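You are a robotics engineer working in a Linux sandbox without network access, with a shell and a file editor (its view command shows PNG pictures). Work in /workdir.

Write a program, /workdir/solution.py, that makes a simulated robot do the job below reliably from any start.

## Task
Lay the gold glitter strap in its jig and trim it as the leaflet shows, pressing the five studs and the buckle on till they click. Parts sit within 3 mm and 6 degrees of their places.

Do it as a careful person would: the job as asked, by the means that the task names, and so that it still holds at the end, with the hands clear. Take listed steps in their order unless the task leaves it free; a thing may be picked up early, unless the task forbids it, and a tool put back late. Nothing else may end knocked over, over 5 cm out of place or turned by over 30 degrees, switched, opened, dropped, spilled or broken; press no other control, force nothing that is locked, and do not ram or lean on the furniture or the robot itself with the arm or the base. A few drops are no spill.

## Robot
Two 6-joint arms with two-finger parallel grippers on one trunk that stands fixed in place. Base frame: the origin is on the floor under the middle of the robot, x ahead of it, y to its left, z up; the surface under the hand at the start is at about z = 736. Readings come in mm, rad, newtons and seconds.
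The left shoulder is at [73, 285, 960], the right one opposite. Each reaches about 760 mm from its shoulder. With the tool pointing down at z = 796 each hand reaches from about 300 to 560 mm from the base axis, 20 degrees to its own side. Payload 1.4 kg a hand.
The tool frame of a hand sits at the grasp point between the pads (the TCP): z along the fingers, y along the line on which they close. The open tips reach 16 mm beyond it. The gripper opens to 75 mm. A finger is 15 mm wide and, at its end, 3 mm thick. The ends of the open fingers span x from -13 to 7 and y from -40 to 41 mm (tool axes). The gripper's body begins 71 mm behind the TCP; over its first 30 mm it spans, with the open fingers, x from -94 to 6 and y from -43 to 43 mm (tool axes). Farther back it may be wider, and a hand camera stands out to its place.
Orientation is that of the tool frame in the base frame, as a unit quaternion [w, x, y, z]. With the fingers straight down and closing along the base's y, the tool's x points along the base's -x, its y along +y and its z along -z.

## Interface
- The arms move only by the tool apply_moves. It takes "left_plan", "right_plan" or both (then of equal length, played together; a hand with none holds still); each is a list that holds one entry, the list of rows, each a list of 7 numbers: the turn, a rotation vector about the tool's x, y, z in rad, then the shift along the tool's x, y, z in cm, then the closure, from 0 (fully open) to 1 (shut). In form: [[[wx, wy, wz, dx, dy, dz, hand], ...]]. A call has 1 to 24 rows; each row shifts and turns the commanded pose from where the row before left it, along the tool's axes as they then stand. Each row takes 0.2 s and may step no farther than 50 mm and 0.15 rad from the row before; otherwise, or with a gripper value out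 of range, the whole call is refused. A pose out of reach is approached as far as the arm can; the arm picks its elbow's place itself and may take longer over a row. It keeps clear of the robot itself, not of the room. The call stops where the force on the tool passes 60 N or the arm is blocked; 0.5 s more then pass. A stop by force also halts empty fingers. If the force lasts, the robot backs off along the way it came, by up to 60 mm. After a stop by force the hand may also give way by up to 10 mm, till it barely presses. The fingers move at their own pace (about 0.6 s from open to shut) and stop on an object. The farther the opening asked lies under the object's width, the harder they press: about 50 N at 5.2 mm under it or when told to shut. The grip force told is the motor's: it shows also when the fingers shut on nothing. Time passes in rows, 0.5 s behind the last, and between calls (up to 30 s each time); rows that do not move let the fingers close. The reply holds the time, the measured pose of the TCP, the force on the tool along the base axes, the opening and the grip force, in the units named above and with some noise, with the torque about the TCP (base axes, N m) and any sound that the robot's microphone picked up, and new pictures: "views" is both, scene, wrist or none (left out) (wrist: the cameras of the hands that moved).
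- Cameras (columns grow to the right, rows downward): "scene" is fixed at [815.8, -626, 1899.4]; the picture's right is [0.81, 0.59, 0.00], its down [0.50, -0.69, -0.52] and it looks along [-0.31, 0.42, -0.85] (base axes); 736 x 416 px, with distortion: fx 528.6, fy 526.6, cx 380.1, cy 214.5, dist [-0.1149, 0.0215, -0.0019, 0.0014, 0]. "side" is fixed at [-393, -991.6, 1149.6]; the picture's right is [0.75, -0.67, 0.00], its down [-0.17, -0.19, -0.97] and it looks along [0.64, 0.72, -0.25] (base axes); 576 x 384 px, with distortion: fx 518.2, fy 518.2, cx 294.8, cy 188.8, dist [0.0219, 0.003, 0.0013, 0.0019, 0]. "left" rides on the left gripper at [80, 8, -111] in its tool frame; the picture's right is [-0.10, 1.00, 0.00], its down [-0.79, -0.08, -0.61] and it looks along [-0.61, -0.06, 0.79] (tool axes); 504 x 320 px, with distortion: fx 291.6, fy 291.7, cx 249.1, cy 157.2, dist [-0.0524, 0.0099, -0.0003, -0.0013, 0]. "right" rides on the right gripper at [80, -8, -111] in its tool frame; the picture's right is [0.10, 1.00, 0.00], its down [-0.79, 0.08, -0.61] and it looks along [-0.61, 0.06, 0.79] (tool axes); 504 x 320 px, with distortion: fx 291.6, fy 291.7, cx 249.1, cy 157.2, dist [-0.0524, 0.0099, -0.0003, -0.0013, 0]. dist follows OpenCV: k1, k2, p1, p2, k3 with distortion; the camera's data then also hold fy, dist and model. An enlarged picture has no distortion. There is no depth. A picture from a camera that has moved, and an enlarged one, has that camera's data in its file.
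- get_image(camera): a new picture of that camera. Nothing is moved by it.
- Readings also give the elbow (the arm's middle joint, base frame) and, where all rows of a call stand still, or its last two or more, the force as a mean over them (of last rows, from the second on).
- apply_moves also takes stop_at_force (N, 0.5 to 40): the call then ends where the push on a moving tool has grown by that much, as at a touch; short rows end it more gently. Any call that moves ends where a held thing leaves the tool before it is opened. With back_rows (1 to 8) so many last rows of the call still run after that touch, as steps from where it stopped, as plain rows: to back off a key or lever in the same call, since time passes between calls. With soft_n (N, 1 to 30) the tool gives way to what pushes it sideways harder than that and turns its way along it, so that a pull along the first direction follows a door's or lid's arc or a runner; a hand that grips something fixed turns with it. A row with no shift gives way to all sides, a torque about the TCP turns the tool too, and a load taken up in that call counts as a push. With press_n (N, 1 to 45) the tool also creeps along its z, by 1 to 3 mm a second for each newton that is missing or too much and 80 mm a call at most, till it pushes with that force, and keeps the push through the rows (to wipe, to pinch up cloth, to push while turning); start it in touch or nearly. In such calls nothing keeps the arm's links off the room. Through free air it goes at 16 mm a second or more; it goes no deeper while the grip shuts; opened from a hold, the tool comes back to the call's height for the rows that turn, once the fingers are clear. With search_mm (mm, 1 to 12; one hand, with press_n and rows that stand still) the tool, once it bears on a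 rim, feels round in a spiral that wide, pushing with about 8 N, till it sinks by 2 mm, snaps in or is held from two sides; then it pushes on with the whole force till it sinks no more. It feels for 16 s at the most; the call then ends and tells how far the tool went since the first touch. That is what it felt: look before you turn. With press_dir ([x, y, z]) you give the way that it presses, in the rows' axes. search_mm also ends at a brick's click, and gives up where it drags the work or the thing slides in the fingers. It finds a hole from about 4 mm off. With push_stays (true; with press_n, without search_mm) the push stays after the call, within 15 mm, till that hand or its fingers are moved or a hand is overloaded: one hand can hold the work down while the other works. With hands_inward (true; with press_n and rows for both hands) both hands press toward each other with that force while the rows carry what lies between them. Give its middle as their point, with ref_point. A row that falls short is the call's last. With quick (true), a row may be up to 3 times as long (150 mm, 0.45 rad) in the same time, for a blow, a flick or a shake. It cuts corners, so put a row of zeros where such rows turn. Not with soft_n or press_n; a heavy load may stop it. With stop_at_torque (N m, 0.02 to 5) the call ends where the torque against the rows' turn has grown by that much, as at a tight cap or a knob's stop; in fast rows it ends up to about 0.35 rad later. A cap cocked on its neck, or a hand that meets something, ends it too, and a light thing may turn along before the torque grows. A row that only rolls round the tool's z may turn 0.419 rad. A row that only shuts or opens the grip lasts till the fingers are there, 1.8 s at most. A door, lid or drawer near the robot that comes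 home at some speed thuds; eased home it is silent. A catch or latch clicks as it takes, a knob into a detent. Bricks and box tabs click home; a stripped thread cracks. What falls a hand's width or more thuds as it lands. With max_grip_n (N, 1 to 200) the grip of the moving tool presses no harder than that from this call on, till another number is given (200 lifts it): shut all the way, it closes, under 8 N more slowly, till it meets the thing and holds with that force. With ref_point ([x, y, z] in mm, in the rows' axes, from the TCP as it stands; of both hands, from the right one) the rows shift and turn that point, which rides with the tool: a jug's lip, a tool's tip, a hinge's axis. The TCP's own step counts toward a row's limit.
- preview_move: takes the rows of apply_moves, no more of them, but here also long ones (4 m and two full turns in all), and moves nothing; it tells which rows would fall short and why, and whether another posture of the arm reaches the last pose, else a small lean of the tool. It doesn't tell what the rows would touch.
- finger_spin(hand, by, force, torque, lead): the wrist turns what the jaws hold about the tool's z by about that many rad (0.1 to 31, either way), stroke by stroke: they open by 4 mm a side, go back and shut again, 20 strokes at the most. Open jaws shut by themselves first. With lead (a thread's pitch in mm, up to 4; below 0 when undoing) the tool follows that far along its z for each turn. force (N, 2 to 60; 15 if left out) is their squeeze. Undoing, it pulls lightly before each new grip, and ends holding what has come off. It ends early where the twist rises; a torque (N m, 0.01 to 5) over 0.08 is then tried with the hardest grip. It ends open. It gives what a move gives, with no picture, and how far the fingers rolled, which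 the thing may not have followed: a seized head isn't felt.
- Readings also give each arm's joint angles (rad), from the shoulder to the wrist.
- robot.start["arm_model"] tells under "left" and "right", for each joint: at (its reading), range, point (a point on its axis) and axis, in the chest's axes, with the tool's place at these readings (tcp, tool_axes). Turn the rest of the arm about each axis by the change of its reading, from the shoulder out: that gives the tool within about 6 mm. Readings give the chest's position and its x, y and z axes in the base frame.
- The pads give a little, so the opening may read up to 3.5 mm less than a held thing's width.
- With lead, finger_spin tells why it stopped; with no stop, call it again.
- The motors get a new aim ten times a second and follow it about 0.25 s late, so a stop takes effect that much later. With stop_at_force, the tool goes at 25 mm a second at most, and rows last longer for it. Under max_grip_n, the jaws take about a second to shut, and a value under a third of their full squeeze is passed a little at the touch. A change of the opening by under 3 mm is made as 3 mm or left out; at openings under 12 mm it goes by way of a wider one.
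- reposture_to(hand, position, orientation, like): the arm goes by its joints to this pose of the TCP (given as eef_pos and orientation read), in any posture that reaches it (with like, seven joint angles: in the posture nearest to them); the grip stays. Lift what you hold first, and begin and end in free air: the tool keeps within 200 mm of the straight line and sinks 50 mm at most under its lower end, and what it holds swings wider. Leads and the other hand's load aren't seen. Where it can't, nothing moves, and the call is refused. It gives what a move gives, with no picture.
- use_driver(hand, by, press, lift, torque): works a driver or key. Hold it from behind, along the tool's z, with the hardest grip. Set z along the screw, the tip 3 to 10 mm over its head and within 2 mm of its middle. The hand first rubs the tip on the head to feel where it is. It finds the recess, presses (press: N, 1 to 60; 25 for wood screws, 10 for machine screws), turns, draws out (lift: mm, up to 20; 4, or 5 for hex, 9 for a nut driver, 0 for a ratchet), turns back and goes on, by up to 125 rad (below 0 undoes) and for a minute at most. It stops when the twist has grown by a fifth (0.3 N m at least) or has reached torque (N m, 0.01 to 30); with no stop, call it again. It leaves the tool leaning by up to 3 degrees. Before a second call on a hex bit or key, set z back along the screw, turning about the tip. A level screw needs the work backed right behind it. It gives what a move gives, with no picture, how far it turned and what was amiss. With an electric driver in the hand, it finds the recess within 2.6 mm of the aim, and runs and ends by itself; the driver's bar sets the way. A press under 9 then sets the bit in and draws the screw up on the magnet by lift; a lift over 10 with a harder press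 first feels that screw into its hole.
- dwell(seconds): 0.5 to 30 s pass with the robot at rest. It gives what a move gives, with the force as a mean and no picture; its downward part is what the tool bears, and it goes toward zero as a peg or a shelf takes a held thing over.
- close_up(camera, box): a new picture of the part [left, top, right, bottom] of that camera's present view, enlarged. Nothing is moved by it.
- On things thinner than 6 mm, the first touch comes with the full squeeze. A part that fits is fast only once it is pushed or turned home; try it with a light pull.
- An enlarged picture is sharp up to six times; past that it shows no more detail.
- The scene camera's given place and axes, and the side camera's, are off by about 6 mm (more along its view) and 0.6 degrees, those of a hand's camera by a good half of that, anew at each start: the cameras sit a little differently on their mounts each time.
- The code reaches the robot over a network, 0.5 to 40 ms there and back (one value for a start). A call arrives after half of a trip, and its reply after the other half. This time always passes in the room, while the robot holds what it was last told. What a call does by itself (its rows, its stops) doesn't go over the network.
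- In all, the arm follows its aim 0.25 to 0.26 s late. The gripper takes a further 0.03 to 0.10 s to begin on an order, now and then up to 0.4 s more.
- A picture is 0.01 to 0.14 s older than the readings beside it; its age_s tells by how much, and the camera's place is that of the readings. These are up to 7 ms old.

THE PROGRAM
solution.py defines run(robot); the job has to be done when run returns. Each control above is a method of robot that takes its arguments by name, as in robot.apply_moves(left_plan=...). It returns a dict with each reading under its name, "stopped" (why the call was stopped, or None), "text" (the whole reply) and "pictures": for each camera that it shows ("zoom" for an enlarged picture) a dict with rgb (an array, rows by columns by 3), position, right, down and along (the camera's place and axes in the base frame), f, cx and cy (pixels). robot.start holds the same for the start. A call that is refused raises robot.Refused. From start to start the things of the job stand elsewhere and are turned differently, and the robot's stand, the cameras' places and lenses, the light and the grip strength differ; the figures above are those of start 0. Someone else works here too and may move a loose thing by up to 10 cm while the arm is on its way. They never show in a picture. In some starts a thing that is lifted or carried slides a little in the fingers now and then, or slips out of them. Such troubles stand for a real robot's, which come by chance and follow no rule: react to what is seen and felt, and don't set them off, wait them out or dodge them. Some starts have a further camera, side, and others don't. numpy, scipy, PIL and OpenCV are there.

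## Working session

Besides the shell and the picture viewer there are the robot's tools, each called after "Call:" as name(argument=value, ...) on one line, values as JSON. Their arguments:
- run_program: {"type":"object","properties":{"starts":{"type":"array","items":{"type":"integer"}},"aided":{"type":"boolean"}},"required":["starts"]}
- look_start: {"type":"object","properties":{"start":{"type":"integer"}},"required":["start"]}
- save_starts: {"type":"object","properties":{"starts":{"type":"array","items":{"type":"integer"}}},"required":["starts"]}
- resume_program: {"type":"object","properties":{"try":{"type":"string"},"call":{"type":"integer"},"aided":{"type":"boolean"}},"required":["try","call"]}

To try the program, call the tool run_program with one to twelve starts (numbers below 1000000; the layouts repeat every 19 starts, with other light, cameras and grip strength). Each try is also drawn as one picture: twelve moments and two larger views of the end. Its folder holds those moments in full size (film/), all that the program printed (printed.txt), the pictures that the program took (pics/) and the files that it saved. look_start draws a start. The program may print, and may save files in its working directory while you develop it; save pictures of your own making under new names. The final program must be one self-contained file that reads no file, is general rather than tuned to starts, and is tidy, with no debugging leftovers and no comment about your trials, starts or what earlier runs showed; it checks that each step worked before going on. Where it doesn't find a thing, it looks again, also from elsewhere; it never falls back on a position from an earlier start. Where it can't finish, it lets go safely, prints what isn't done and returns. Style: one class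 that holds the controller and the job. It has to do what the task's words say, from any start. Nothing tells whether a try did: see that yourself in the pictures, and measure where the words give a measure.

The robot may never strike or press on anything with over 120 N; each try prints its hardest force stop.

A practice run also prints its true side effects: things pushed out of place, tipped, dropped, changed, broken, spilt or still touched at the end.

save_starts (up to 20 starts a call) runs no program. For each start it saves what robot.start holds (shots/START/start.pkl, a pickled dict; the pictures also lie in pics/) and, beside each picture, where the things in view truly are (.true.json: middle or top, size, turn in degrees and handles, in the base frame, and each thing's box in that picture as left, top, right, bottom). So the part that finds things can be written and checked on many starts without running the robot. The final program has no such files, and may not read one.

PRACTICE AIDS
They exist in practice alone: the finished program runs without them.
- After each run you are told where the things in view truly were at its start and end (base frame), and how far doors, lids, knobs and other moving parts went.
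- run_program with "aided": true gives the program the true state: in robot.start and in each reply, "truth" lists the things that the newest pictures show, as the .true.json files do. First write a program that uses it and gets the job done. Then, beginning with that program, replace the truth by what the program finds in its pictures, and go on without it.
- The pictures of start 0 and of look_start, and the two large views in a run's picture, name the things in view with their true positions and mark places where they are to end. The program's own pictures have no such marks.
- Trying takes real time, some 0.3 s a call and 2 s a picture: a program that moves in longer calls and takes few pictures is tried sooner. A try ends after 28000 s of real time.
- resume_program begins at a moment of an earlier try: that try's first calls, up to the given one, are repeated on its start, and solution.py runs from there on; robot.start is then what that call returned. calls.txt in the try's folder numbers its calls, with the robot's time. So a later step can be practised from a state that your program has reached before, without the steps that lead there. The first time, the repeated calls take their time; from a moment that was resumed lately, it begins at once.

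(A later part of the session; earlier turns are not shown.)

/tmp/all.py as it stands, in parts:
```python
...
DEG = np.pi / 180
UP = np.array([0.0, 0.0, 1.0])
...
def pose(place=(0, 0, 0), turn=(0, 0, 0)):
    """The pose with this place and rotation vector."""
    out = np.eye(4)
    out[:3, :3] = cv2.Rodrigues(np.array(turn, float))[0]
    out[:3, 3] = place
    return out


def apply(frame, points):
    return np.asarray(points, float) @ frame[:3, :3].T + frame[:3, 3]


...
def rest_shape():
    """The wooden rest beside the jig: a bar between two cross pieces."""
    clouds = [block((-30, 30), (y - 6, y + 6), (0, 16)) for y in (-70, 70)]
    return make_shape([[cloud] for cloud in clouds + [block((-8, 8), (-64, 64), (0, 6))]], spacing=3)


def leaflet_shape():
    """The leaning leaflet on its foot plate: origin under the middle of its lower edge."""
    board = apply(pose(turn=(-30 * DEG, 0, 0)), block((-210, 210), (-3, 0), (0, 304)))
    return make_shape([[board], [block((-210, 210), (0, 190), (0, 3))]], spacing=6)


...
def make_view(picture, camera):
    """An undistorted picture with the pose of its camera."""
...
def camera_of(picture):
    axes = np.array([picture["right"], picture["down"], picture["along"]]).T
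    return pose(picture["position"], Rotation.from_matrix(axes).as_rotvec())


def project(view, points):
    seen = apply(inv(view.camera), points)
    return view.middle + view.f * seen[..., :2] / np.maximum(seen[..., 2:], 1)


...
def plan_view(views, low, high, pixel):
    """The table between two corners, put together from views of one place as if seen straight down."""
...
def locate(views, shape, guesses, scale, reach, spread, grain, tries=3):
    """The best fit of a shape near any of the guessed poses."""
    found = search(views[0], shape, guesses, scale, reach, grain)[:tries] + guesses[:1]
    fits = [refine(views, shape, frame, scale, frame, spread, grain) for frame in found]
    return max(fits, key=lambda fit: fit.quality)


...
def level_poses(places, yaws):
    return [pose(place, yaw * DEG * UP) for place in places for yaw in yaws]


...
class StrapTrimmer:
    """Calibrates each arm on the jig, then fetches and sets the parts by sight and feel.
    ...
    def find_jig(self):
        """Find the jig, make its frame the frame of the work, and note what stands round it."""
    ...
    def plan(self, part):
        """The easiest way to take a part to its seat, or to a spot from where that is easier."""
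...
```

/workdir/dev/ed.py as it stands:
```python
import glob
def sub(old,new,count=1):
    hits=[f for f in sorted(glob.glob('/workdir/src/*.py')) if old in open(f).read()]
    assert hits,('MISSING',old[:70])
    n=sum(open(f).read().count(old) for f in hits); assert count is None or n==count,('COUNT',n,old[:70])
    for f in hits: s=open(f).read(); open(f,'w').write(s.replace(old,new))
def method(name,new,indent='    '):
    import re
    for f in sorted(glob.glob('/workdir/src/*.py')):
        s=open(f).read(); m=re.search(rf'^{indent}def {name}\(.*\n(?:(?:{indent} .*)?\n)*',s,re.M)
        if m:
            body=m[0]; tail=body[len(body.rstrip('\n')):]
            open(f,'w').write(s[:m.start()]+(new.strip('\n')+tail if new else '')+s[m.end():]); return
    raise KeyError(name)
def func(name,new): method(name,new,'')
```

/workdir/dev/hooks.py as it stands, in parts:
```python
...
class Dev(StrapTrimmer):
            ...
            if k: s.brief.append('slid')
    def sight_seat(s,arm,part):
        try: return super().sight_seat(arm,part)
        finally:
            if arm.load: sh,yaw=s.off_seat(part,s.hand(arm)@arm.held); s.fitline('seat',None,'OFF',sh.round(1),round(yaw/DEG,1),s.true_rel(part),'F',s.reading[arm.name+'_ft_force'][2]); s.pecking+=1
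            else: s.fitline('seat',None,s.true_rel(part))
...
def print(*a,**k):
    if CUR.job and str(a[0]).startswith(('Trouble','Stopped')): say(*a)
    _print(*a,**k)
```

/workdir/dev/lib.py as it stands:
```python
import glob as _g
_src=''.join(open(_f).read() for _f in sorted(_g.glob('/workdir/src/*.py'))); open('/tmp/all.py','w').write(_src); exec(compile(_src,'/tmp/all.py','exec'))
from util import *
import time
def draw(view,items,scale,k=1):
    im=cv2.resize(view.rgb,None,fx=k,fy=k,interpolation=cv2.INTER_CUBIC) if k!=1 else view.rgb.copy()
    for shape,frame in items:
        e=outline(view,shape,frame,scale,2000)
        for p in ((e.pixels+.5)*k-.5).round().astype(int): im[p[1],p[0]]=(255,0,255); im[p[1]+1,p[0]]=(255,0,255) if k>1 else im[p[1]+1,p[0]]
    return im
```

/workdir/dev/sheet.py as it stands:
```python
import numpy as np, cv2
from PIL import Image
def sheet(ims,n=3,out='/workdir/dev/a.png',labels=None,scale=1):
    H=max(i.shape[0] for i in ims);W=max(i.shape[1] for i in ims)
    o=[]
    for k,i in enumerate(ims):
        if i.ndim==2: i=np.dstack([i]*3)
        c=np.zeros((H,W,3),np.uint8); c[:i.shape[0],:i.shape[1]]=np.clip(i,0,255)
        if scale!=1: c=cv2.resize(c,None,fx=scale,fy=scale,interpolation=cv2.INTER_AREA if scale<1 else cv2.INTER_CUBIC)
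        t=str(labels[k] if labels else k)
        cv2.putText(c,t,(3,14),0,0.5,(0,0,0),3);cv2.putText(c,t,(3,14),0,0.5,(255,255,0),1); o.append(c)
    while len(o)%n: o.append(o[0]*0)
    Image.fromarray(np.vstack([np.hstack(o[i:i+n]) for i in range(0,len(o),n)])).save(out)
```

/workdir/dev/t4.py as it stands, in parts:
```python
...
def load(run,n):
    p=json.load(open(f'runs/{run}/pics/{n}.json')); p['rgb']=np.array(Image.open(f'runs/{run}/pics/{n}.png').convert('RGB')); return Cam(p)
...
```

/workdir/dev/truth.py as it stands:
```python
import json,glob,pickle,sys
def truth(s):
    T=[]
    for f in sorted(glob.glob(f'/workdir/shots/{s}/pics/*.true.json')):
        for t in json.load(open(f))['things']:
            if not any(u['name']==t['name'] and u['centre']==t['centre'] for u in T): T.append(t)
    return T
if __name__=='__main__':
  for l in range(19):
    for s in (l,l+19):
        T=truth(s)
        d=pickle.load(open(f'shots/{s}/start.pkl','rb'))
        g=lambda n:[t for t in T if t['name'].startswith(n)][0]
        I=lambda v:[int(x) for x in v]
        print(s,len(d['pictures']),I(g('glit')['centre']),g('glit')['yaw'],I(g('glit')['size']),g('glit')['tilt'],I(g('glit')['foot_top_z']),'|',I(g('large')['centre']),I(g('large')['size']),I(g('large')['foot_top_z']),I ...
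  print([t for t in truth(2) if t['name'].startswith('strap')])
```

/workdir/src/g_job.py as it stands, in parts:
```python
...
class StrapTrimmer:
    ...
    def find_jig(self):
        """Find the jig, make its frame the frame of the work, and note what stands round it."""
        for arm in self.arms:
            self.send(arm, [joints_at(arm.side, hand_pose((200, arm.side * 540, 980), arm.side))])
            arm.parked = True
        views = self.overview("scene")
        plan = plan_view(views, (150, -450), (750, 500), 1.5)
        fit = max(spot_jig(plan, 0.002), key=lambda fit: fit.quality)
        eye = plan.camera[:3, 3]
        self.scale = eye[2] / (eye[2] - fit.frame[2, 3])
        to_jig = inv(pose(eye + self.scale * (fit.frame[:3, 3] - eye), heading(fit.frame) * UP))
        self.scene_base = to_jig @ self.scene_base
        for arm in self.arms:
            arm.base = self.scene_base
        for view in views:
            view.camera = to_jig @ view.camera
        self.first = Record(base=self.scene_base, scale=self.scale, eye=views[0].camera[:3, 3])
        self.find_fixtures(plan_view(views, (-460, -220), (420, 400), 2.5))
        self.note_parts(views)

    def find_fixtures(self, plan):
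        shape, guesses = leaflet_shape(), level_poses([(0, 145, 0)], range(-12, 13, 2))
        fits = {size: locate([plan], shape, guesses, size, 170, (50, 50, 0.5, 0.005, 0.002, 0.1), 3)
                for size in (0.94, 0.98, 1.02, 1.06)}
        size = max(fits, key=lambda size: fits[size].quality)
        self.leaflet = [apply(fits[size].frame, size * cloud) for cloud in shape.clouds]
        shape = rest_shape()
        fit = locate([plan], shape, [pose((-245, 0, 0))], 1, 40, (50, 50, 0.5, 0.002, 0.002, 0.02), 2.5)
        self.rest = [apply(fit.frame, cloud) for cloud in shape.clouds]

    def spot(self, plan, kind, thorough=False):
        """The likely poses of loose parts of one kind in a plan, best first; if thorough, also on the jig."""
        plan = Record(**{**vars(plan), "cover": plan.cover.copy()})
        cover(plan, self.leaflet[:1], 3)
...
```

Call:
run_program(starts=[5,14,15,17,4,9,12,16], aided=true)

```text
start 5: the program ran to its end; ended at 274 s after 143 calls; force stops 0; side effects: none; picture: runs/027_start5/film.png
truly, at the start (base frame, mm): glitter strap middle [349.0, -102.0, 760.0], turned 82.0 degrees; large petal ring middle [399.0, -233.0, 746.0], turned 62.0 degrees; small petal ring middle [424.0, -78.0, 746.0], turned -60.0 degrees; yellow bead stud middle [372.0, -156.0, 748.0], turned 131.0 degrees; teal jewel stud middle [383.0, -121.0, 748.0], turned 57.0 degrees; teal jewel stud middle [479.0, -230.0, 748.0], turned -142.0 degrees; red jewel stud middle [524.0, -460.0, 748.0], turned -58.0 degrees; red jewel stud middle [555.0, -227.0, 748.0], turned -122.0 degrees; trim buckle middle [398.0, -16.0, 746.0], turned -14.0 degrees
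truly, at the end (base frame, mm): glitter strap middle [484.0, -348.0, 756.0], turned 34.0 degrees; large petal ring middle [399.0, -233.0, 746.0], turned 62.0 degrees; small petal ring middle [424.0, -78.0, 746.0], turned -60.0 degrees; yellow bead stud middle [372.0, -156.0, 748.0], turned 131.0 degrees; teal jewel stud middle [383.0, -121.0, 748.0], turned 57.0 degrees; teal jewel stud middle [479.0, -230.0, 748.0], turned -142.0 degrees; red jewel stud middle [524.0, -460.0, 748.0], turned -58.0 degrees; red jewel stud middle [555.0, -227.0, 748.0], turned -122.0 degrees; trim buckle middle [398.0, -16.0, 746.0], turned -14.0 degrees
^^^
  File "solution.py", line 1252, in deliver
    self.engage(arm, part, inv(self.seat(part)) @ frame)
    ~~~~~~~~~~~^^^^^^^^^^^^^^^^^^^^^^^^^^^^^^^^^^^^^^^^^
  File "<string>", line 60, in engage
  File "solution.py", line 1276, in engage
    self.sight_seat(arm, part, again=True)
    ~~~~~~~~~~~~~~~^^^^^^^^^^^^^^^^^^^^^^^
TypeError: Dev.sight_seat() got an unexpected keyword argument 'again'

[0r p0 BACK | real 169 cpu 24

start 14: the program ran to its end; ended at 218 s after 125 calls; force stops 0; side effects: wj trim strap is still touched; picture: runs/027_start14/film.png
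truly, at the start (base frame, mm): glitter strap middle [501.0, 341.0, 743.0], turned 29.0 degrees; large petal ring middle [356.0, -321.0, 734.0], turned -18.0 degrees; small petal ring middle [361.0, -237.0, 734.0], turned -68.0 degrees; yellow bead stud middle [554.0, -97.0, 736.0], turned -49.0 degrees; teal jewel stud middle [589.0, -99.0, 736.0], turned 113.0 degrees; teal jewel stud middle [468.0, -211.0, 736.0], turned 132.0 degrees; red jewel stud middle [404.0, 150.0, 736.0], turned -162.0 degrees; red jewel stud middle [587.0, -194.0, 736.0], turned -104.0 degrees; trim buckle middle [342.0, -159.0, 734.0], turned 124.0 degrees
truly, at the end (base frame, mm): glitter strap middle [504.0, 2.0, 809.0], turned -97.0 degrees; large petal ring middle [356.0, -321.0, 734.0], turned -18.0 degrees; small petal ring middle [361.0, -237.0, 734.0], turned -68.0 degrees; yellow bead stud middle [554.0, -97.0, 736.0], turned -49.0 degrees; teal jewel stud middle [589.0, -99.0, 736.0], turned 113.0 degrees; teal jewel stud middle [468.0, -211.0, 736.0], turned 132.0 degrees; red jewel stud middle [404.0, 150.0, 736.0], turned -162.0 degrees; red jewel stud middle [587.0, -194.0, 736.0], turned -104.0 degrees; trim buckle middle [342.0, -159.0, 734.0], turned 124.0 degrees; strap leaflet middle [729.0, -124.0, 853.0], turned -102.0 degrees
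ution.py", line 1184, in easiest
    return costs.min(), frames[costs.argmin()]
           ~~~~~~~~~^^
    return umr_minimum(a, axis, None, out, keepdims, initial, where)
ValueError: zero-size array to reduction operation minimum which has no identity

[0l p0 BACK | real 143 cpu 24

start 15: the program ran to its end; ended at 259 s after 129 calls; force stops 0; side effects: none; picture: runs/027_start15/film.png
truly, at the start (base frame, mm): glitter strap middle [311.0, 81.0, 760.0], turned -41.0 degrees; large petal ring middle [545.0, -160.0, 740.0], turned -138.0 degrees; small petal ring middle [382.0, -157.0, 740.0], turned 126.0 degrees; yellow bead stud middle [315.0, 57.0, 743.0], turned -47.0 degrees; teal jewel stud middle [480.0, -125.0, 743.0], turned -148.0 degrees; teal jewel stud middle [475.0, -207.0, 743.0], turned 4.0 degrees; red jewel stud middle [570.0, -63.0, 743.0], turned 126.0 degrees; red jewel stud middle [454.0, -252.0, 743.0], turned 16.0 degrees; trim buckle middle [479.0, 124.0, 740.0], turned -147.0 degrees; strap leaflet middle [561.0, 283.0, 860.0], turned -54.0 degrees
truly, at the end (base frame, mm): glitter strap middle [289.0, 17.0, 750.0], turned 124.0 degrees; large petal ring middle [545.0, -160.0, 740.0], turned -138.0 degrees; small petal ring middle [382.0, -157.0, 740.0], turned 126.0 degrees; yellow bead stud middle [314.0, 58.0, 743.0], turned -47.0 degrees; teal jewel stud middle [480.0, -125.0, 743.0], turned -148.0 degrees; teal jewel stud middle [475.0, -207.0, 743.0], turned 4.0 degrees; red jewel stud middle [570.0, -63.0, 743.0], turned 126.0 degrees; red jewel stud middle [454.0, -252.0, 743.0], turned 16.0 degrees; trim buckle middle [479.0, 124.0, 740.0], turned -147.0 degrees
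^^^
  File "solution.py", line 1252, in deliver
    self.engage(arm, part, inv(self.seat(part)) @ frame)
    ~~~~~~~~~~~^^^^^^^^^^^^^^^^^^^^^^^^^^^^^^^^^^^^^^^^^
  File "<string>", line 60, in engage
  File "solution.py", line 1276, in engage
    self.sight_seat(arm, part, again=True)
    ~~~~~~~~~~~~~~~^^^^^^^^^^^^^^^^^^^^^^^
TypeError: Dev.sight_seat() got an unexpected keyword argument 'again'

[0l p0 BACK | real 161 cpu 26

start 17: the program ran to its end; ended at 243 s after 132 calls; force stops 0; side effects: none; picture: runs/027_start17/film.png
truly, at the start (base frame, mm): glitter strap middle [461.0, 294.0, 762.0], turned -172.0 degrees; large petal ring middle [494.0, -121.0, 740.0], turned -167.0 degrees; small petal ring middle [548.0, 139.0, 740.0], turned -7.0 degrees; yellow bead stud middle [641.0, -123.0, 743.0], turned 166.0 degrees; teal jewel stud middle [369.0, 51.0, 743.0], turned -159.0 degrees; teal jewel stud middle [494.0, -236.0, 743.0], turned -157.0 degrees; red jewel stud middle [543.0, 8.0, 743.0], turned 48.0 degrees; red jewel stud middle [396.0, -180.0, 743.0], turned -119.0 degrees; trim buckle middle [612.0, -76.0, 740.0], turned -103.0 degrees; strap leaflet middle [726.0, 191.0, 879.0], turned -88.0 degrees
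truly, at the end (base frame, mm): glitter strap middle [340.0, -108.0, 750.0], turned 91.0 degrees; large petal ring middle [494.0, -121.0, 740.0], turned -167.0 degrees; small petal ring middle [548.0, 139.0, 740.0], turned -7.0 degrees; yellow bead stud middle [641.0, -123.0, 743.0], turned 166.0 degrees; teal jewel stud middle [369.0, 51.0, 743.0], turned -159.0 degrees; teal jewel stud middle [494.0, -236.0, 743.0], turned -157.0 degrees; red jewel stud middle [543.0, 8.0, 743.0], turned 48.0 degrees; red jewel stud middle [396.0, -180.0, 743.0], turned -119.0 degrees; trim buckle middle [612.0, -76.0, 740.0], turned -103.0 degrees
^^^
  File "solution.py", line 1252, in deliver
    self.engage(arm, part, inv(self.seat(part)) @ frame)
    ~~~~~~~~~~~^^^^^^^^^^^^^^^^^^^^^^^^^^^^^^^^^^^^^^^^^
  File "<string>", line 60, in engage
  File "solution.py", line 1276, in engage
    self.sight_seat(arm, part, again=True)
    ~~~~~~~~~~~~~~~^^^^^^^^^^^^^^^^^^^^^^^
TypeError: Dev.sight_seat() got an unexpected keyword argument 'again'

[0l slid p0 BACK | real 158 cpu 27

start 4: the program ran to its end; ended at 264 s after 141 calls; force stops 0; side effects: none; picture: runs/027_start4/film.png
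truly, at the start (base frame, mm): glitter strap middle [438.0, 354.0, 756.0], turned -145.0 degrees; large petal ring middle [304.0, -239.0, 746.0], turned 162.0 degrees; small petal ring middle [327.0, -178.0, 746.0], turned -168.0 degrees; yellow bead stud middle [516.0, -98.0, 748.0], turned 180.0 degrees; teal jewel stud middle [449.0, -235.0, 748.0], turned 131.0 degrees; teal jewel stud middle [281.0, -87.0, 748.0], turned 23.0 degrees; red jewel stud middle [390.0, -223.0, 748.0], turned 31.0 degrees; red jewel stud middle [606.0, -328.0, 748.0], turned -168.0 degrees; trim buckle middle [512.0, -283.0, 746.0], turned -164.0 degrees; strap leaflet middle [680.0, -28.0, 873.0], turned -104.0 degrees
truly, at the end (base frame, mm): glitter strap middle [353.0, 249.0, 756.0], turned 79.0 degrees; large petal ring middle [304.0, -239.0, 746.0], turned 162.0 degrees; small petal ring middle [327.0, -178.0, 746.0], turned -168.0 degrees; yellow bead stud middle [516.0, -98.0, 748.0], turned 180.0 degrees; teal jewel stud middle [449.0, -235.0, 748.0], turned 131.0 degrees; teal jewel stud middle [281.0, -87.0, 748.0], turned 23.0 degrees; red jewel stud middle [390.0, -223.0, 748.0], turned 31.0 degrees; red jewel stud middle [606.0, -328.0, 748.0], turned -168.0 degrees; trim buckle middle [512.0, -283.0, 746.0], turned -164.0 degrees
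^^^
  File "solution.py", line 1252, in deliver
    self.engage(arm, part, inv(self.seat(part)) @ frame)
    ~~~~~~~~~~~^^^^^^^^^^^^^^^^^^^^^^^^^^^^^^^^^^^^^^^^^
  File "<string>", line 60, in engage
  File "solution.py", line 1276, in engage
    self.sight_seat(arm, part, again=True)
    ~~~~~~~~~~~~~~~^^^^^^^^^^^^^^^^^^^^^^^
TypeError: Dev.sight_seat() got an unexpected keyword argument 'again'

[0l p0 BACK | real 160 cpu 23

start 9: the program ran to its end; ended at 252 s after 136 calls; force stops 0; side effects: none; picture: runs/027_start9/film.png
truly, at the start (base frame, mm): glitter strap middle [356.0, 206.0, 757.0], turned 91.0 degrees; large petal ring middle [397.0, -76.0, 744.0], turned 38.0 degrees; small petal ring middle [495.0, -156.0, 744.0], turned 29.0 degrees; yellow bead stud middle [289.0, 159.0, 746.0], turned -141.0 degrees; teal jewel stud middle [323.0, -181.0, 746.0], turned -60.0 degrees; teal jewel stud middle [499.0, 303.0, 746.0], turned 113.0 degrees; red jewel stud middle [551.0, -71.0, 746.0], turned 142.0 degrees; red jewel stud middle [486.0, -105.0, 746.0], turned -174.0 degrees; trim buckle middle [390.0, 86.0, 744.0], turned 70.0 degrees; strap leaflet middle [664.0, 272.0, 878.0], turned -79.0 degrees
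truly, at the end (base frame, mm): glitter strap middle [278.0, 456.0, 754.0], turned 97.0 degrees; large petal ring middle [397.0, -76.0, 744.0], turned 38.0 degrees; small petal ring middle [495.0, -156.0, 744.0], turned 29.0 degrees; yellow bead stud middle [289.0, 159.0, 746.0], turned -141.0 degrees; teal jewel stud middle [323.0, -181.0, 746.0], turned -60.0 degrees; teal jewel stud middle [499.0, 303.0, 746.0], turned 113.0 degrees; red jewel stud middle [551.0, -71.0, 746.0], turned 142.0 degrees; red jewel stud middle [486.0, -105.0, 746.0], turned -174.0 degrees; trim buckle middle [390.0, 86.0, 744.0], turned 70.0 degrees
^^^
  File "solution.py", line 1252, in deliver
    self.engage(arm, part, inv(self.seat(part)) @ frame)
    ~~~~~~~~~~~^^^^^^^^^^^^^^^^^^^^^^^^^^^^^^^^^^^^^^^^^
  File "<string>", line 60, in engage
  File "solution.py", line 1276, in engage
    self.sight_seat(arm, part, again=True)
    ~~~~~~~~~~~~~~~^^^^^^^^^^^^^^^^^^^^^^^
TypeError: Dev.sight_seat() got an unexpected keyword argument 'again'

[0l p0 BACK | real 160 cpu 26

start 12: the program ran to its end; ended at 191 s after 87 calls; force stops 0; side effects: none; picture: runs/027_start12/film.png
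truly, at the start (base frame, mm): glitter strap middle [423.0, -14.0, 744.0], turned -67.0 degrees; large petal ring middle [577.0, 30.0, 734.0], turned -129.0 degrees; small petal ring middle [554.0, -155.0, 734.0], turned 150.0 degrees; yellow bead stud middle [594.0, -62.0, 737.0], turned -154.0 degrees; teal jewel stud middle [332.0, -14.0, 737.0], turned -127.0 degrees; teal jewel stud middle [337.0, -61.0, 737.0], turned 126.0 degrees; red jewel stud middle [434.0, 124.0, 737.0], turned 138.0 degrees; red jewel stud middle [449.0, 4.0, 737.0], turned -43.0 degrees; trim buckle middle [552.0, 175.0, 734.0], turned 83.0 degrees
truly, at the end (base frame, mm): glitter strap middle [423.0, -14.0, 744.0], turned -67.0 degrees; large petal ring middle [577.0, 30.0, 734.0], turned -129.0 degrees; small petal ring middle [554.0, -155.0, 734.0], turned 150.0 degrees; yellow bead stud middle [594.0, -62.0, 737.0], turned -154.0 degrees; teal jewel stud middle [332.0, -14.0, 737.0], turned -127.0 degrees; teal jewel stud middle [337.0, -61.0, 737.0], turned 126.0 degrees; red jewel stud middle [434.0, 124.0, 737.0], turned 138.0 degrees; red jewel stud middle [449.0, 4.0, 737.0], turned -43.0 degrees; trim buckle middle [552.0, 175.0, 734.0], turned 83.0 degrees
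Stopped: the arm can't follow its path. Not done: strap, large white ring, small pink ring, yellow stud, first teal stud, second teal stud, first red stud, second red stud, buckle
BACK | real 117 cpu 21

start 16: the program ran to its end; ended at 312 s after 174 calls; force stops 0; side effects: none; picture: runs/027_start16/film.png
truly, at the start (base frame, mm): glitter strap middle [543.0, 146.0, 767.0], turned 99.0 degrees; large petal ring middle [475.0, -358.0, 742.0], turned -74.0 degrees; small petal ring middle [286.0, -412.0, 742.0], turned -136.0 degrees; yellow bead stud middle [332.0, -39.0, 744.0], turned 19.0 degrees; teal jewel stud middle [390.0, -104.0, 744.0], turned -36.0 degrees; teal jewel stud middle [424.0, -173.0, 744.0], turned 132.0 degrees; red jewel stud middle [551.0, -418.0, 744.0], turned -20.0 degrees; red jewel stud middle [587.0, -334.0, 744.0], turned -15.0 degrees; trim buckle middle [333.0, -272.0, 742.0], turned -171.0 degrees; strap leaflet middle [700.0, -50.0, 868.0], turned -91.0 degrees
truly, at the end (base frame, mm): glitter strap middle [349.0, 123.0, 751.0], turned -93.0 degrees; large petal ring middle [475.0, -358.0, 742.0], turned -74.0 degrees; small petal ring middle [286.0, -412.0, 742.0], turned -136.0 degrees; yellow bead stud middle [332.0, -39.0, 744.0], turned 19.0 degrees; teal jewel stud middle [390.0, -104.0, 744.0], turned -36.0 degrees; teal jewel stud middle [424.0, -173.0, 744.0], turned 132.0 degrees; red jewel stud middle [551.0, -418.0, 744.0], turned -20.0 degrees; red jewel stud middle [587.0, -334.0, 744.0], turned -15.0 degrees; trim buckle middle [333.0, -272.0, 742.0], turned -171.0 degrees
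^^^
  File "solution.py", line 1252, in deliver
    self.engage(arm, part, inv(self.seat(part)) @ frame)
    ~~~~~~~~~~~^^^^^^^^^^^^^^^^^^^^^^^^^^^^^^^^^^^^^^^^^
  File "<string>", line 60, in engage
  File "solution.py", line 1276, in engage
    self.sight_seat(arm, part, again=True)
    ~~~~~~~~~~~~~~~^^^^^^^^^^^^^^^^^^^^^^^
TypeError: Dev.sight_seat() got an unexpected keyword argument 'again'

[0l [0r p0 BACK | real 189 cpu 28
```

```bash
cd /workdir && sed -i 's/def sight_seat(s,arm,part):/def sight_seat(s,arm,part,**k):/; s/super().sight_seat(arm,part)/super().sight_seat(arm,part,**k)/' dev/hooks.py && cat > dev/odd.py <<'E'
import pickle,re,numpy as np,sys,glob
for a in sys.argv[1:]:
 for d in sorted(glob.glob(f'/workdir/runs/{a}*')):
  s,L=pickle.load(open(d+'/log.pkl','rb'))
  for i,(n,k,o) in enumerate(L):
    if n=='close_up': continue
    T=[l for l in o['text'].split('\n') if not re.match(r'(left|right)_|time_s|chest|(left|right) joints allow|stops so far|heard: snap$',l)]
    a=k.get('hand') or [x for x in k if x.endswith('_plan')][0][:-5]
    if T: print(d[14:],i+1,a,o[a+'_eef_pos'],o[a+'_joint angles'],T)
E
python3 dev/odd.py 027; cat runs/027_start12/trace.txt | cut -c1-200;  sed -n '4,30p' runs/027_start17/trace.txt | cut -c1-200
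```

```text
027_start12 81 left [491.7, 177.3, 845.5] [0.157, 1.161, 0.0, 0.625, 1.531, 1.047, -0.869] ['left hand out of reach, approached as far as the arm can: row 16 (row 16: joint 4 at its end (1 is at the shoulder); short by 4.0 mm and 0.052 rad)']
12 JIG 0.96 missing []
49 CAL right scale 0.9545 off [-0.1 0.3 -0.2 -2. 1.5 -0.8] mount [-1.5 0.5 3.5 -0.2 0.1 -0. ] 20:0.51 24:0.57 28:0.58 33:0.70 36:0.55 41:0.55 45:0.53 49:0.53
82 Stopped: the arm can't follow its path. Not done: strap, large white ring, small pink ring, yellow stud, first teal stud, second teal stud, first red stud, second red stud, buckle
82 BACKOFF
86 PLAN strap left 0.49 tilt 0 at [-210. -17. 15.] halt None t 178.80
89 see q 0.52 [ 2.1 -1.7 -0.9 -1.3 0.4 -0.1] sd 0.20
93 see q 0.57 [ 0.1 -0.4 -0.8 -0.2 0.3 -0. ] sd 0.10
96 see q 0.58 [ 0.2 -0.4 0. -0. 0. 0. ] sd 0.10
97 settle 1 [ 0.5 0.5 -0.5 0. -0.3 0.3]
98 gap 3.80 52.80
101 load q 0.59 [0. 0.1 0.4 0.2 0.3 0.2] sd 0.10 alt 0.59
102 ENGAGE q [-0.43 0.95 1.01 1.1 0.04 0.95] yaw 120
105 load q 0.53 [-0. -0.2 0.2 -0.2 -0.1 -0.1] sd 0.10 alt 0.22 SLID [-1.1 -0.5 -0.6 -0.2 -0.5 4.8]
107 seat q 0.54 [ 2.5 -1.6 0.2 0.1 0. -0.1] sd 0.30 OFF [-2.2 3.9 18. ] -5.30 F -0.10
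111 load q 0.54 [-0. 0. -0.1 -0. 0. -0. ] sd 0.10 alt 0.54
113 seat q 0.59 [ 1.3 -1.2 0.3 -0.2 -0.1 -0. ] sd 0.30 OFF [ 2.6 -0.7 9. ] -0.20 F 0.30
117 settle 4 [ 0.1 0.4 0.3 -0.1 0.2 0. ]
118 BACKOFF
```

```bash
cd /workdir && python3 - <<'E'
import pickle,numpy as np,json,glob
s=pickle.load(open('shots/0/start.pkl','rb'))
m=s['arm_model']['right']; print(m.keys())
for j in m['joints']: print(j['at'],j['range'])
D=[]
for l in range(19):
    T={}
    for f in glob.glob(f'shots/{l}/pics/*.true.json')+glob.glob(f'shots/{l+19}/pics/*.true.json'):
        t=json.load(open(f)); t=t if isinstance(t,list) else t.get('things',t)
        for x in t:
            if 'leaflet' not in x['name']: T[tuple(np.round(np.array(x['centre'][:2])/10))]=x
    for x in T.values(): c=x['centre']; D.append((round(np.hypot(c[0]-60,abs(c[1])-300)),round(c[0]),round(c[1])))
D.sort(); print(len(D),D[-14:],D[:8], min(d[1] for d in D), max(abs(d[2]) for d in D))
E
cat dev/worlds.py; cat dev/util.py
```

```text
dict_keys(['at', 'range', 'point', 'axis', 'slides', 'tcp', 'tool_axes'])
from lib import *
from truth import truth
class Fake:
    def __init__(s,l): s.start=pickle.load(open(f'shots/{l}/start.pkl','rb'))
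W={}; ims=[]
for l in range(19):
    P,_=pickle.load(open(glob.glob(f'runs/01[12]_start{l}/log.pkl')[0],'rb')); T=truth(l)
    j=StrapTrimmer(Fake(l)); j.send=lambda *a:0; V=[make_view(p,j.scene_base@camera_of(p)) for p in P]; j.overview=lambda n:V
    j.find_jig(); sc=T[0]['size'][0]/230
    key=lambda p:[w for w in ('large','small','yellow','teal','red','buckle') if w in p.name][0]
    d=[];used=[]
    for p in j.parts[1:]:
        if p.frame is None: continue
        t=min([t for t in T if key(p) in t['name']],key=lambda t:norm(apply(j.scene_base,t['centre'])-p.frame[:3,3])); e=p.frame[:3,3]-apply(j.scene_base,[*t['centre'][:2],t['foot_top_z'][0]])
        if norm(e)<45: d.append(e); used.append(t)
        else: p.frame=None
    base=pose(np.median(d,0))@j.scene_base; miss=[]
    for p in j.parts[1:]:
        if p.frame is None:
            t=[t for t in T if key(p) in t['name'] and t not in used]; miss.append(p.name)
            if t: t=t[0]; used.append(t); p.frame=base@pose([*t['centre'][:2],t['foot_top_z'][0]],t['yaw']*DEG*UP)
    W[l]=dict(base=base,scale=sc,leaflet=j.leaflet,rest=j.rest,frames=[p.frame for p in j.parts]); print(l,round(j.scale,3),round(sc,3),miss)
    b=j.leaflet[0][:8]; o,u,w=b[0],b[4]-b[0],b[1]-b[0]
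    g=o+np.linspace(.5,1,300)[None,:,None]*u+np.linspace(.36,0,150)[:,None,None]*w
    im=np.zeros((150,300,3),np.uint8)
    for v in V: px=project(v,g); m=in_sight(v,px,1); im[m]=sample(v.rgb,px)[m]
    ims.append(im)
pickle.dump(W,open('dev/worlds.pkl','wb')); sheet(ims,5)
import glob,pickle,sys,numpy as np,cv2
from sheet import *
np.set_printoptions(precision=2,suppress=True,linewidth=160)
def lastrun(k=-1): return sorted(glob.glob('/workdir/runs/*'),key=lambda p:int(p.split('/')[-1].split('_')[0]))[k]Traceback (most recent call last):
  File "<stdin>", line 4, in <module>
KeyError: 'joints'
```

```bash
cd /workdir && cat dev/truth.py; python3 - <<'E'
import sys; sys.path.insert(0,'dev')
from lib import *
from truth import truth
s=pickle.load(open('shots/0/start.pkl','rb'))
print(s['arm_model']['right']['range'],s['arm_model']['left']['range'])
D=[]
for l in range(19):
    for x in truth(l):
        c=x['centre']
        if 'leaflet' not in x['name']: D.append((round(np.hypot(c[0]-60,abs(c[1])-300)),round(c[0]),round(c[1])))
D.sort(); print(len(D),D[-14:],D[:8], min(d[1] for d in D), max(abs(d[2]) for d in D))
print([t for t in truth(10) if 'leaflet' in t['name']])
E
```

```text
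import json,glob,pickle,sys
def truth(s):
    T=[]
    for f in sorted(glob.glob(f'/workdir/shots/{s}/pics/*.true.json')):
        for t in json.load(open(f))['things']:
            if not any(u['name']==t['name'] and u['centre']==t['centre'] for u in T): T.append(t)
    return T
if __name__=='__main__':
  for l in range(19):
    for s in (l,l+19):
        T=truth(s)
        d=pickle.load(open(f'shots/{s}/start.pkl','rb'))
        g=lambda n:[t for t in T if t['name'].startswith(n)][0]
        I=lambda v:[int(x) for x in v]
        print(s,len(d['pictures']),I(g('glit')['centre']),g('glit')['yaw'],I(g('glit')['size']),g('glit')['tilt'],I(g('glit')['foot_top_z']),'|',I(g('large')['centre']),I(g('large')['size']),I(g('large')['foot_top_z']),I(g('small')['size']),I(g('trim')['size']),I(g('yellow')['size']),[t['tilt'] for t in T if t['tilt']])
  print([t for t in truth(2) if t['name'].startswith('strap')])
[[-2.58309, 3.01942], [-1.53589, 2.05949], [0.0, 0.0], [0.03491, 3.05433], [-1.53589, 1.53589], [0.03491, 3.10669], [-2.05949, 2.05949]] [[-2.58309, 3.01942], [-1.53589, 2.05949], [0.0, 0.0], [0.03491, 3.05433], [-1.53589, 1.53589], [0.03491, 3.10669], [-2.05949, 2.05949]]
171 [(550, 599, 191), (559, 538, -11), (562, 570, -63), (564, 543, 8), (564, 546, 14), (566, 589, -99), (583, 577, 30), (585, 594, -62), (596, 581, -10), (596, 612, -76), (604, 626, 90), (607, 641, -123), (611, 601, -16), (615, 659, -161)] [(188, 229, -218), (204, 257, -354), (219, 270, 237), (232, 292, 285), (234, 251, -165), (236, 233, -139), (237, 284, -223), (247, 277, 182)] 229 482
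[{'name': 'strap leaflet', 'centre': [616.0, 57.0, 882.0], 'size': [442.0, 203.0, 279.0], 'yaw': -92.0, 'tilt': 0, 'foot_top_z': [743.0, 1022.0], 'box': [46, 175, 344, 326]}]
```

```bash
cd /workdir && cat > dev/leaf.py <<'E'
from lib import *
from truth import truth
W=pickle.load(open('dev/worlds.pkl','rb'))
class Fake:
    def __init__(s,l): s.start=pickle.load(open(f'shots/{l}/start.pkl','rb'))
ims=[]
for l in list(map(int,sys.argv[1:])) or range(19):
    P,_=pickle.load(open(glob.glob(f'runs/01[12]_start{l}/log.pkl')[0],'rb')); T=[t for t in truth(l)+truth(l+19) if 'leaf' in t['name']]
    j=StrapTrimmer(Fake(l)); j.send=lambda *a:0; V=[make_view(p,j.scene_base@camera_of(p)) for p in P]; j.overview=lambda n:V; j.note_parts=lambda v:0
    j.find_jig(); b=j.leaflet[0]; lo=b[b[:,2]<20]; o=''
    if T:
        t=T[0]; F=W[l]['base']@pose(t['centre'],t['yaw']*DEG*UP); C=apply(inv(F),np.vstack(j.leaflet)); h=np.array(t['size'])/2
        o=f"{t['size'][0]/420:.3f} short at lo {(C.min(0)+h).round()} hi {(h-C.max(0)).round()}"
    print(l,f'{np.ptp(lo[:,0])/420:.2f}',lo.mean(0).round(),o)
    im=V[0].rgb.copy()
    for c in j.leaflet: cv2.polylines(im,[cv2.convexHull(project(V[0],c).astype(np.int32))],True,(255,0,255),1)
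    ims.append(cv2.resize(im,(490,277)))
sheet(ims,3)
E
python3 dev/leaf.py
```

```text
0 1.06 [-133.  113.    1.] 
1 0.94 [ 40. 174.   1.] 
2 0.98 [-117.  119.    1.] 0.957 short at lo [-10.   7.   0.] hi [ -0. -13.  -6.]
3 1.02 [ 43. 151.   1.] 
4 0.98 [  3. 147.   1.] 0.988 short at lo [ 1. -3. -1.] hi [-0. -3.  3.]
5 0.98 [ -7. 157.   1.] 
6 0.98 [ 41. 147.   1.] 0.995 short at lo [ 1. -3.  1.] hi [4. 3. 4.]
7 0.98 [-27. 163.   1.] 
8 1.06 [-27. 151.   1.] 1.048 short at lo [-3. -3. -1.] hi [-3. -1. -2.]
9 1.06 [-42. 127.   1.] 1.043 short at lo [-10.   1.   1.] hi [ 2. -6. -5.]
10 0.93 [ 15. 149.   1.] 1.052 short at lo [46. 14.  1.] hi [ 1.  8. 29.]
11 1.06 [ 29. 167.   1.] 1.071 short at lo [-4.  3.  1.] hi [ 7. -5.  3.]
12 0.98 [-76. 176.   1.] 0.962 short at lo [-10.  -3.   0.] hi [ 1. -4. -5.]
13 0.97 [ 23. 156.   1.] 0.979 short at lo [ 0. -1.  0.] hi [-4. -6. -0.]
14 0.98 [103. 144.   1.] 
15 0.94 [-70. 148.   1.] 0.940 short at lo [-5. -2.  1.] hi [ 4. -2.  0.]
16 0.98 [-43. 131.   1.] 0.983 short at lo [ 2. -1.  1.] hi [-1. -1.  1.]
17 1.06 [-92. 154.   1.] 1.074 short at lo [ 4.  6. -0.] hi [ 1. -4.  4.]
18 1.06 [-52. 120.   1.] 1.055 short at lo [-3. -0. -0.] hi [ 1. -1. -1.]
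```

```bash
cd /workdir && python3 dev/leaf.py 0 1 3 5 7 10 14 17 2 >/dev/null
```

```text
(no output)
```

View /workdir/dev/a.png

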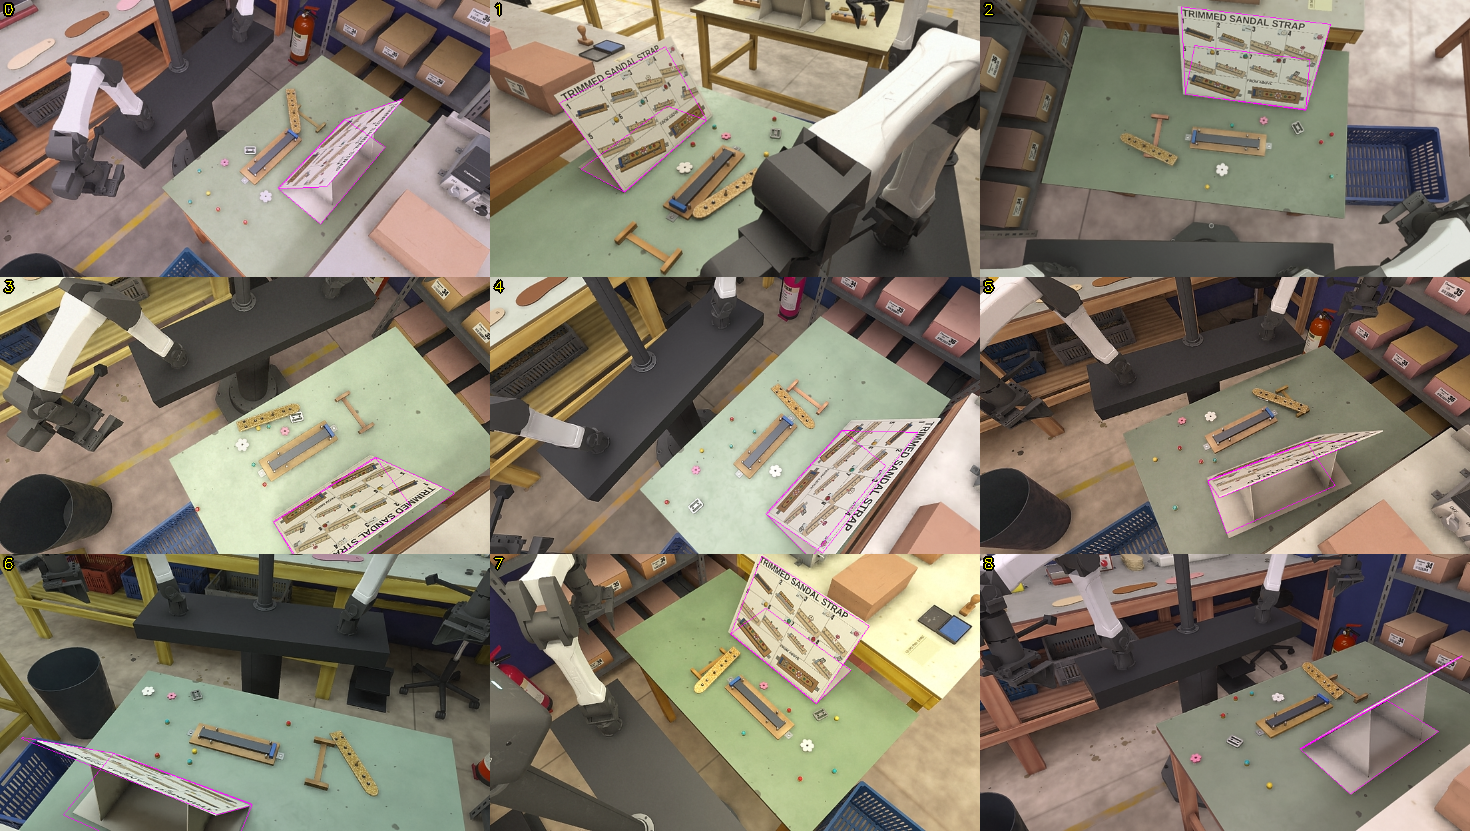

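```bash
cd /workdir/dev && python3 - <<'E'
from ed import *
method('find_fixtures','''
    def find_fixtures(self, plan):
        """Note where the leaflet and the rest stand, so that the hands keep off them."""
        shape = leaflet_shape()
        guesses = level_poses(product(range(-160, 161, 40), (115, 150, 185), [0]), range(-12, 13, 2))
        fits = {size: locate([plan], shape, guesses, size, 25, (50, 50, 0.5, 0.005, 0.002, 0.1), 3, 5)
                for size in np.linspace(0.93, 1.08, 6)}
        size = max(fits, key=lambda size: fits[size].quality)
        self.leaflet = [apply(fits[size].frame, size * cloud) for cloud in shape.clouds]
        shape = rest_shape()
        fit = locate([plan], shape, [pose((-245, 0, 0))], 1, 40, (50, 50, 0.5, 0.002, 0.002, 0.02), 2.5)
        self.rest = [apply(fit.frame, cloud) for cloud in shape.clouds]
''')
sub("plan_view(views, (-460, -220), (420, 400), 2.5)","plan_view(views, (-750, -220), (750, 750), 2.5)")
E
cd ..; time python3 dev/leaf.py; python3 dev/leaf.py 1 7 10 14 5 3 >/dev/null
```

```text
0 1.05 [-132.  113.    1.] 
1 1.02 [ 57. 174.   1.] 
2 0.99 [-119.  117.    1.] 0.957 short at lo [-14.   5.  -1.] hi [  0. -12.  -8.]
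3 1.05 [ 40. 158.   1.] 
4 0.99 [  5. 146.   1.] 0.988 short at lo [ 1. -0. -1.] hi [-2. -1.  0.]
5 0.93 [ -7. 144.   1.] 
6 0.99 [ 43. 146.   1.] 0.995 short at lo [ 1. -3.  0.] hi [0. 1. 1.]
7 1.05 [-77. 172.   1.] 
8 1.05 [-25. 151.   1.] 1.048 short at lo [ 1. -3. -0.] hi [-3.  2.  0.]
9 1.05 [-41. 128.   1.] 1.043 short at lo [-6.  3.  1.] hi [ 2. -5. -2.]
10 1.07 [-15. 141.   1.] 1.052 short at lo [-13.   1.  -0.] hi [ 0. -7. -7.]
11 1.08 [ 33. 167.   1.] 1.071 short at lo [-4.  3.  1.] hi [-1. -8. -2.]
12 0.99 [-74. 174.   1.] 0.962 short at lo [-10.  -3.  -0.] hi [-2. -3. -7.]
13 0.98 [ 21. 156.   1.] 0.979 short at lo [-4. -1.  0.] hi [-4. -7. -2.]
14 0.93 [ 96. 145.   1.] 
15 0.93 [-67. 149.   1.] 0.940 short at lo [1. 0. 0.] hi [3. 1. 3.]
16 0.96 [-48. 131.   1.] 0.983 short at lo [2. 0. 1.] hi [7. 3. 6.]
17 1.08 [-96. 154.   1.] 1.074 short at lo [-4.  5. -0.] hi [ 1. -9. -1.]
18 1.05 [-50. 120.   1.] 1.055 short at lo [ 0. -1.  1.] hi [1. 0. 1.]
real	0m57.265s
user	1m42.889s
sys	0m0.219s
```

View /workdir/dev/a.png

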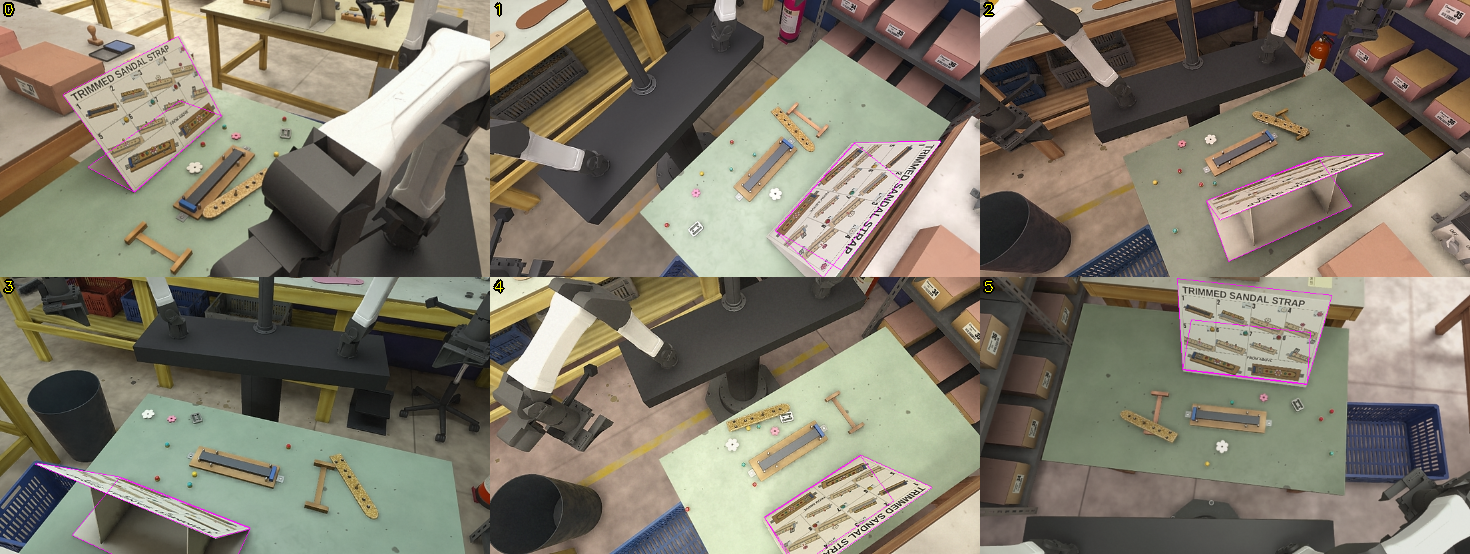

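```bash
cd /workdir/dev && python3 - <<'E'
from ed import *
sub('''        shape = leaflet_shape()
        guesses''','''        shape, dab = leaflet_shape(), cv2.getStructuringElement(cv2.MORPH_ELLIPSE, (25, 25))
        blank = Record(**{**vars(plan), "tones": tones_of(cv2.morphologyEx(plan.rgb, cv2.MORPH_CLOSE, dab))})
        guesses''')
sub("fits = {size: locate([plan], shape,","fits = {size: locate([blank], shape,")
func('make_view','''
def tones_of(rgb):
    """The logarithms of the colours, with their hue stressed over their lightness."""
    tones = np.log(rgb.astype(np.float32) + 30)
    return 3 * tones - 2 * tones.mean(2, keepdims=True)


def make_view(picture, camera):
    """An undistorted picture with the pose of its camera."""
    rgb = picture["rgb"]
    return Record(rgb=rgb, camera=camera, f=picture["f"], middle=np.array([picture["cx"], picture["cy"]]),
                  size=np.array(rgb.shape[1::-1]), tones=tones_of(rgb), cover=np.zeros(rgb.shape[:2], np.uint8))
''')
E
cd ..; time python3 dev/leaf.py; python3 dev/leaf.py 0 7 1 14 5 3 >/dev/null
```

```text
0 1.05 [-131.  114.    1.] 
1 1.05 [ 63. 175.   1.] 
2 0.99 [-120.  117.    1.] 0.957 short at lo [-14.   6.  -1.] hi [  0. -13.  -8.]
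3 1.05 [ 40. 159.   1.] 
4 0.99 [  5. 147.   1.] 0.988 short at lo [ 1. -0. -1.] hi [-2. -2.  0.]
5 0.93 [ -7. 145.   1.] 
6 0.96 [ 38. 148.   1.] 0.995 short at lo [ 2. -1.  1.] hi [12.  7.  9.]
7 1.08 [-62. 164.   1.] 
8 1.08 [-32. 157.   1.] 1.048 short at lo [-13.   2.  -0.] hi [ -3. -12.  -8.]
9 1.05 [-40. 129.   1.] 1.043 short at lo [-6.  3.  1.] hi [ 2. -6. -2.]
10 1.07 [-15. 141.   1.] 1.052 short at lo [-12.   2.  -0.] hi [ 0. -7. -7.]
11 1.08 [ 33. 167.   1.] 1.071 short at lo [-4.  2.  1.] hi [-2. -9. -2.]
12 0.96 [-73. 177.   1.] 0.962 short at lo [-5. -3.  1.] hi [ 3. -2.  0.]
13 0.98 [ 20. 156.   1.] 0.979 short at lo [-5. -2.  0.] hi [-3. -8. -2.]
14 0.93 [ 97. 144.   1.] 
15 0.93 [-67. 148.   1.] 0.940 short at lo [ 0. -1.  0.] hi [3. 1. 3.]
16 1.05 [-54. 211.   1.] 0.983 short at lo [-20.  80.   1.] hi [ -9. -95. -18.]
17 1.08 [-96. 154.   1.] 1.074 short at lo [-5.  5. -0.] hi [ 1. -9. -1.]
18 1.08 [-57. 125.   1.] 1.055 short at lo [-13.  -0.  -0.] hi [ -2. -15.  -6.]
real	1m1.495s
user	1m49.916s
sys	0m0.271s
```

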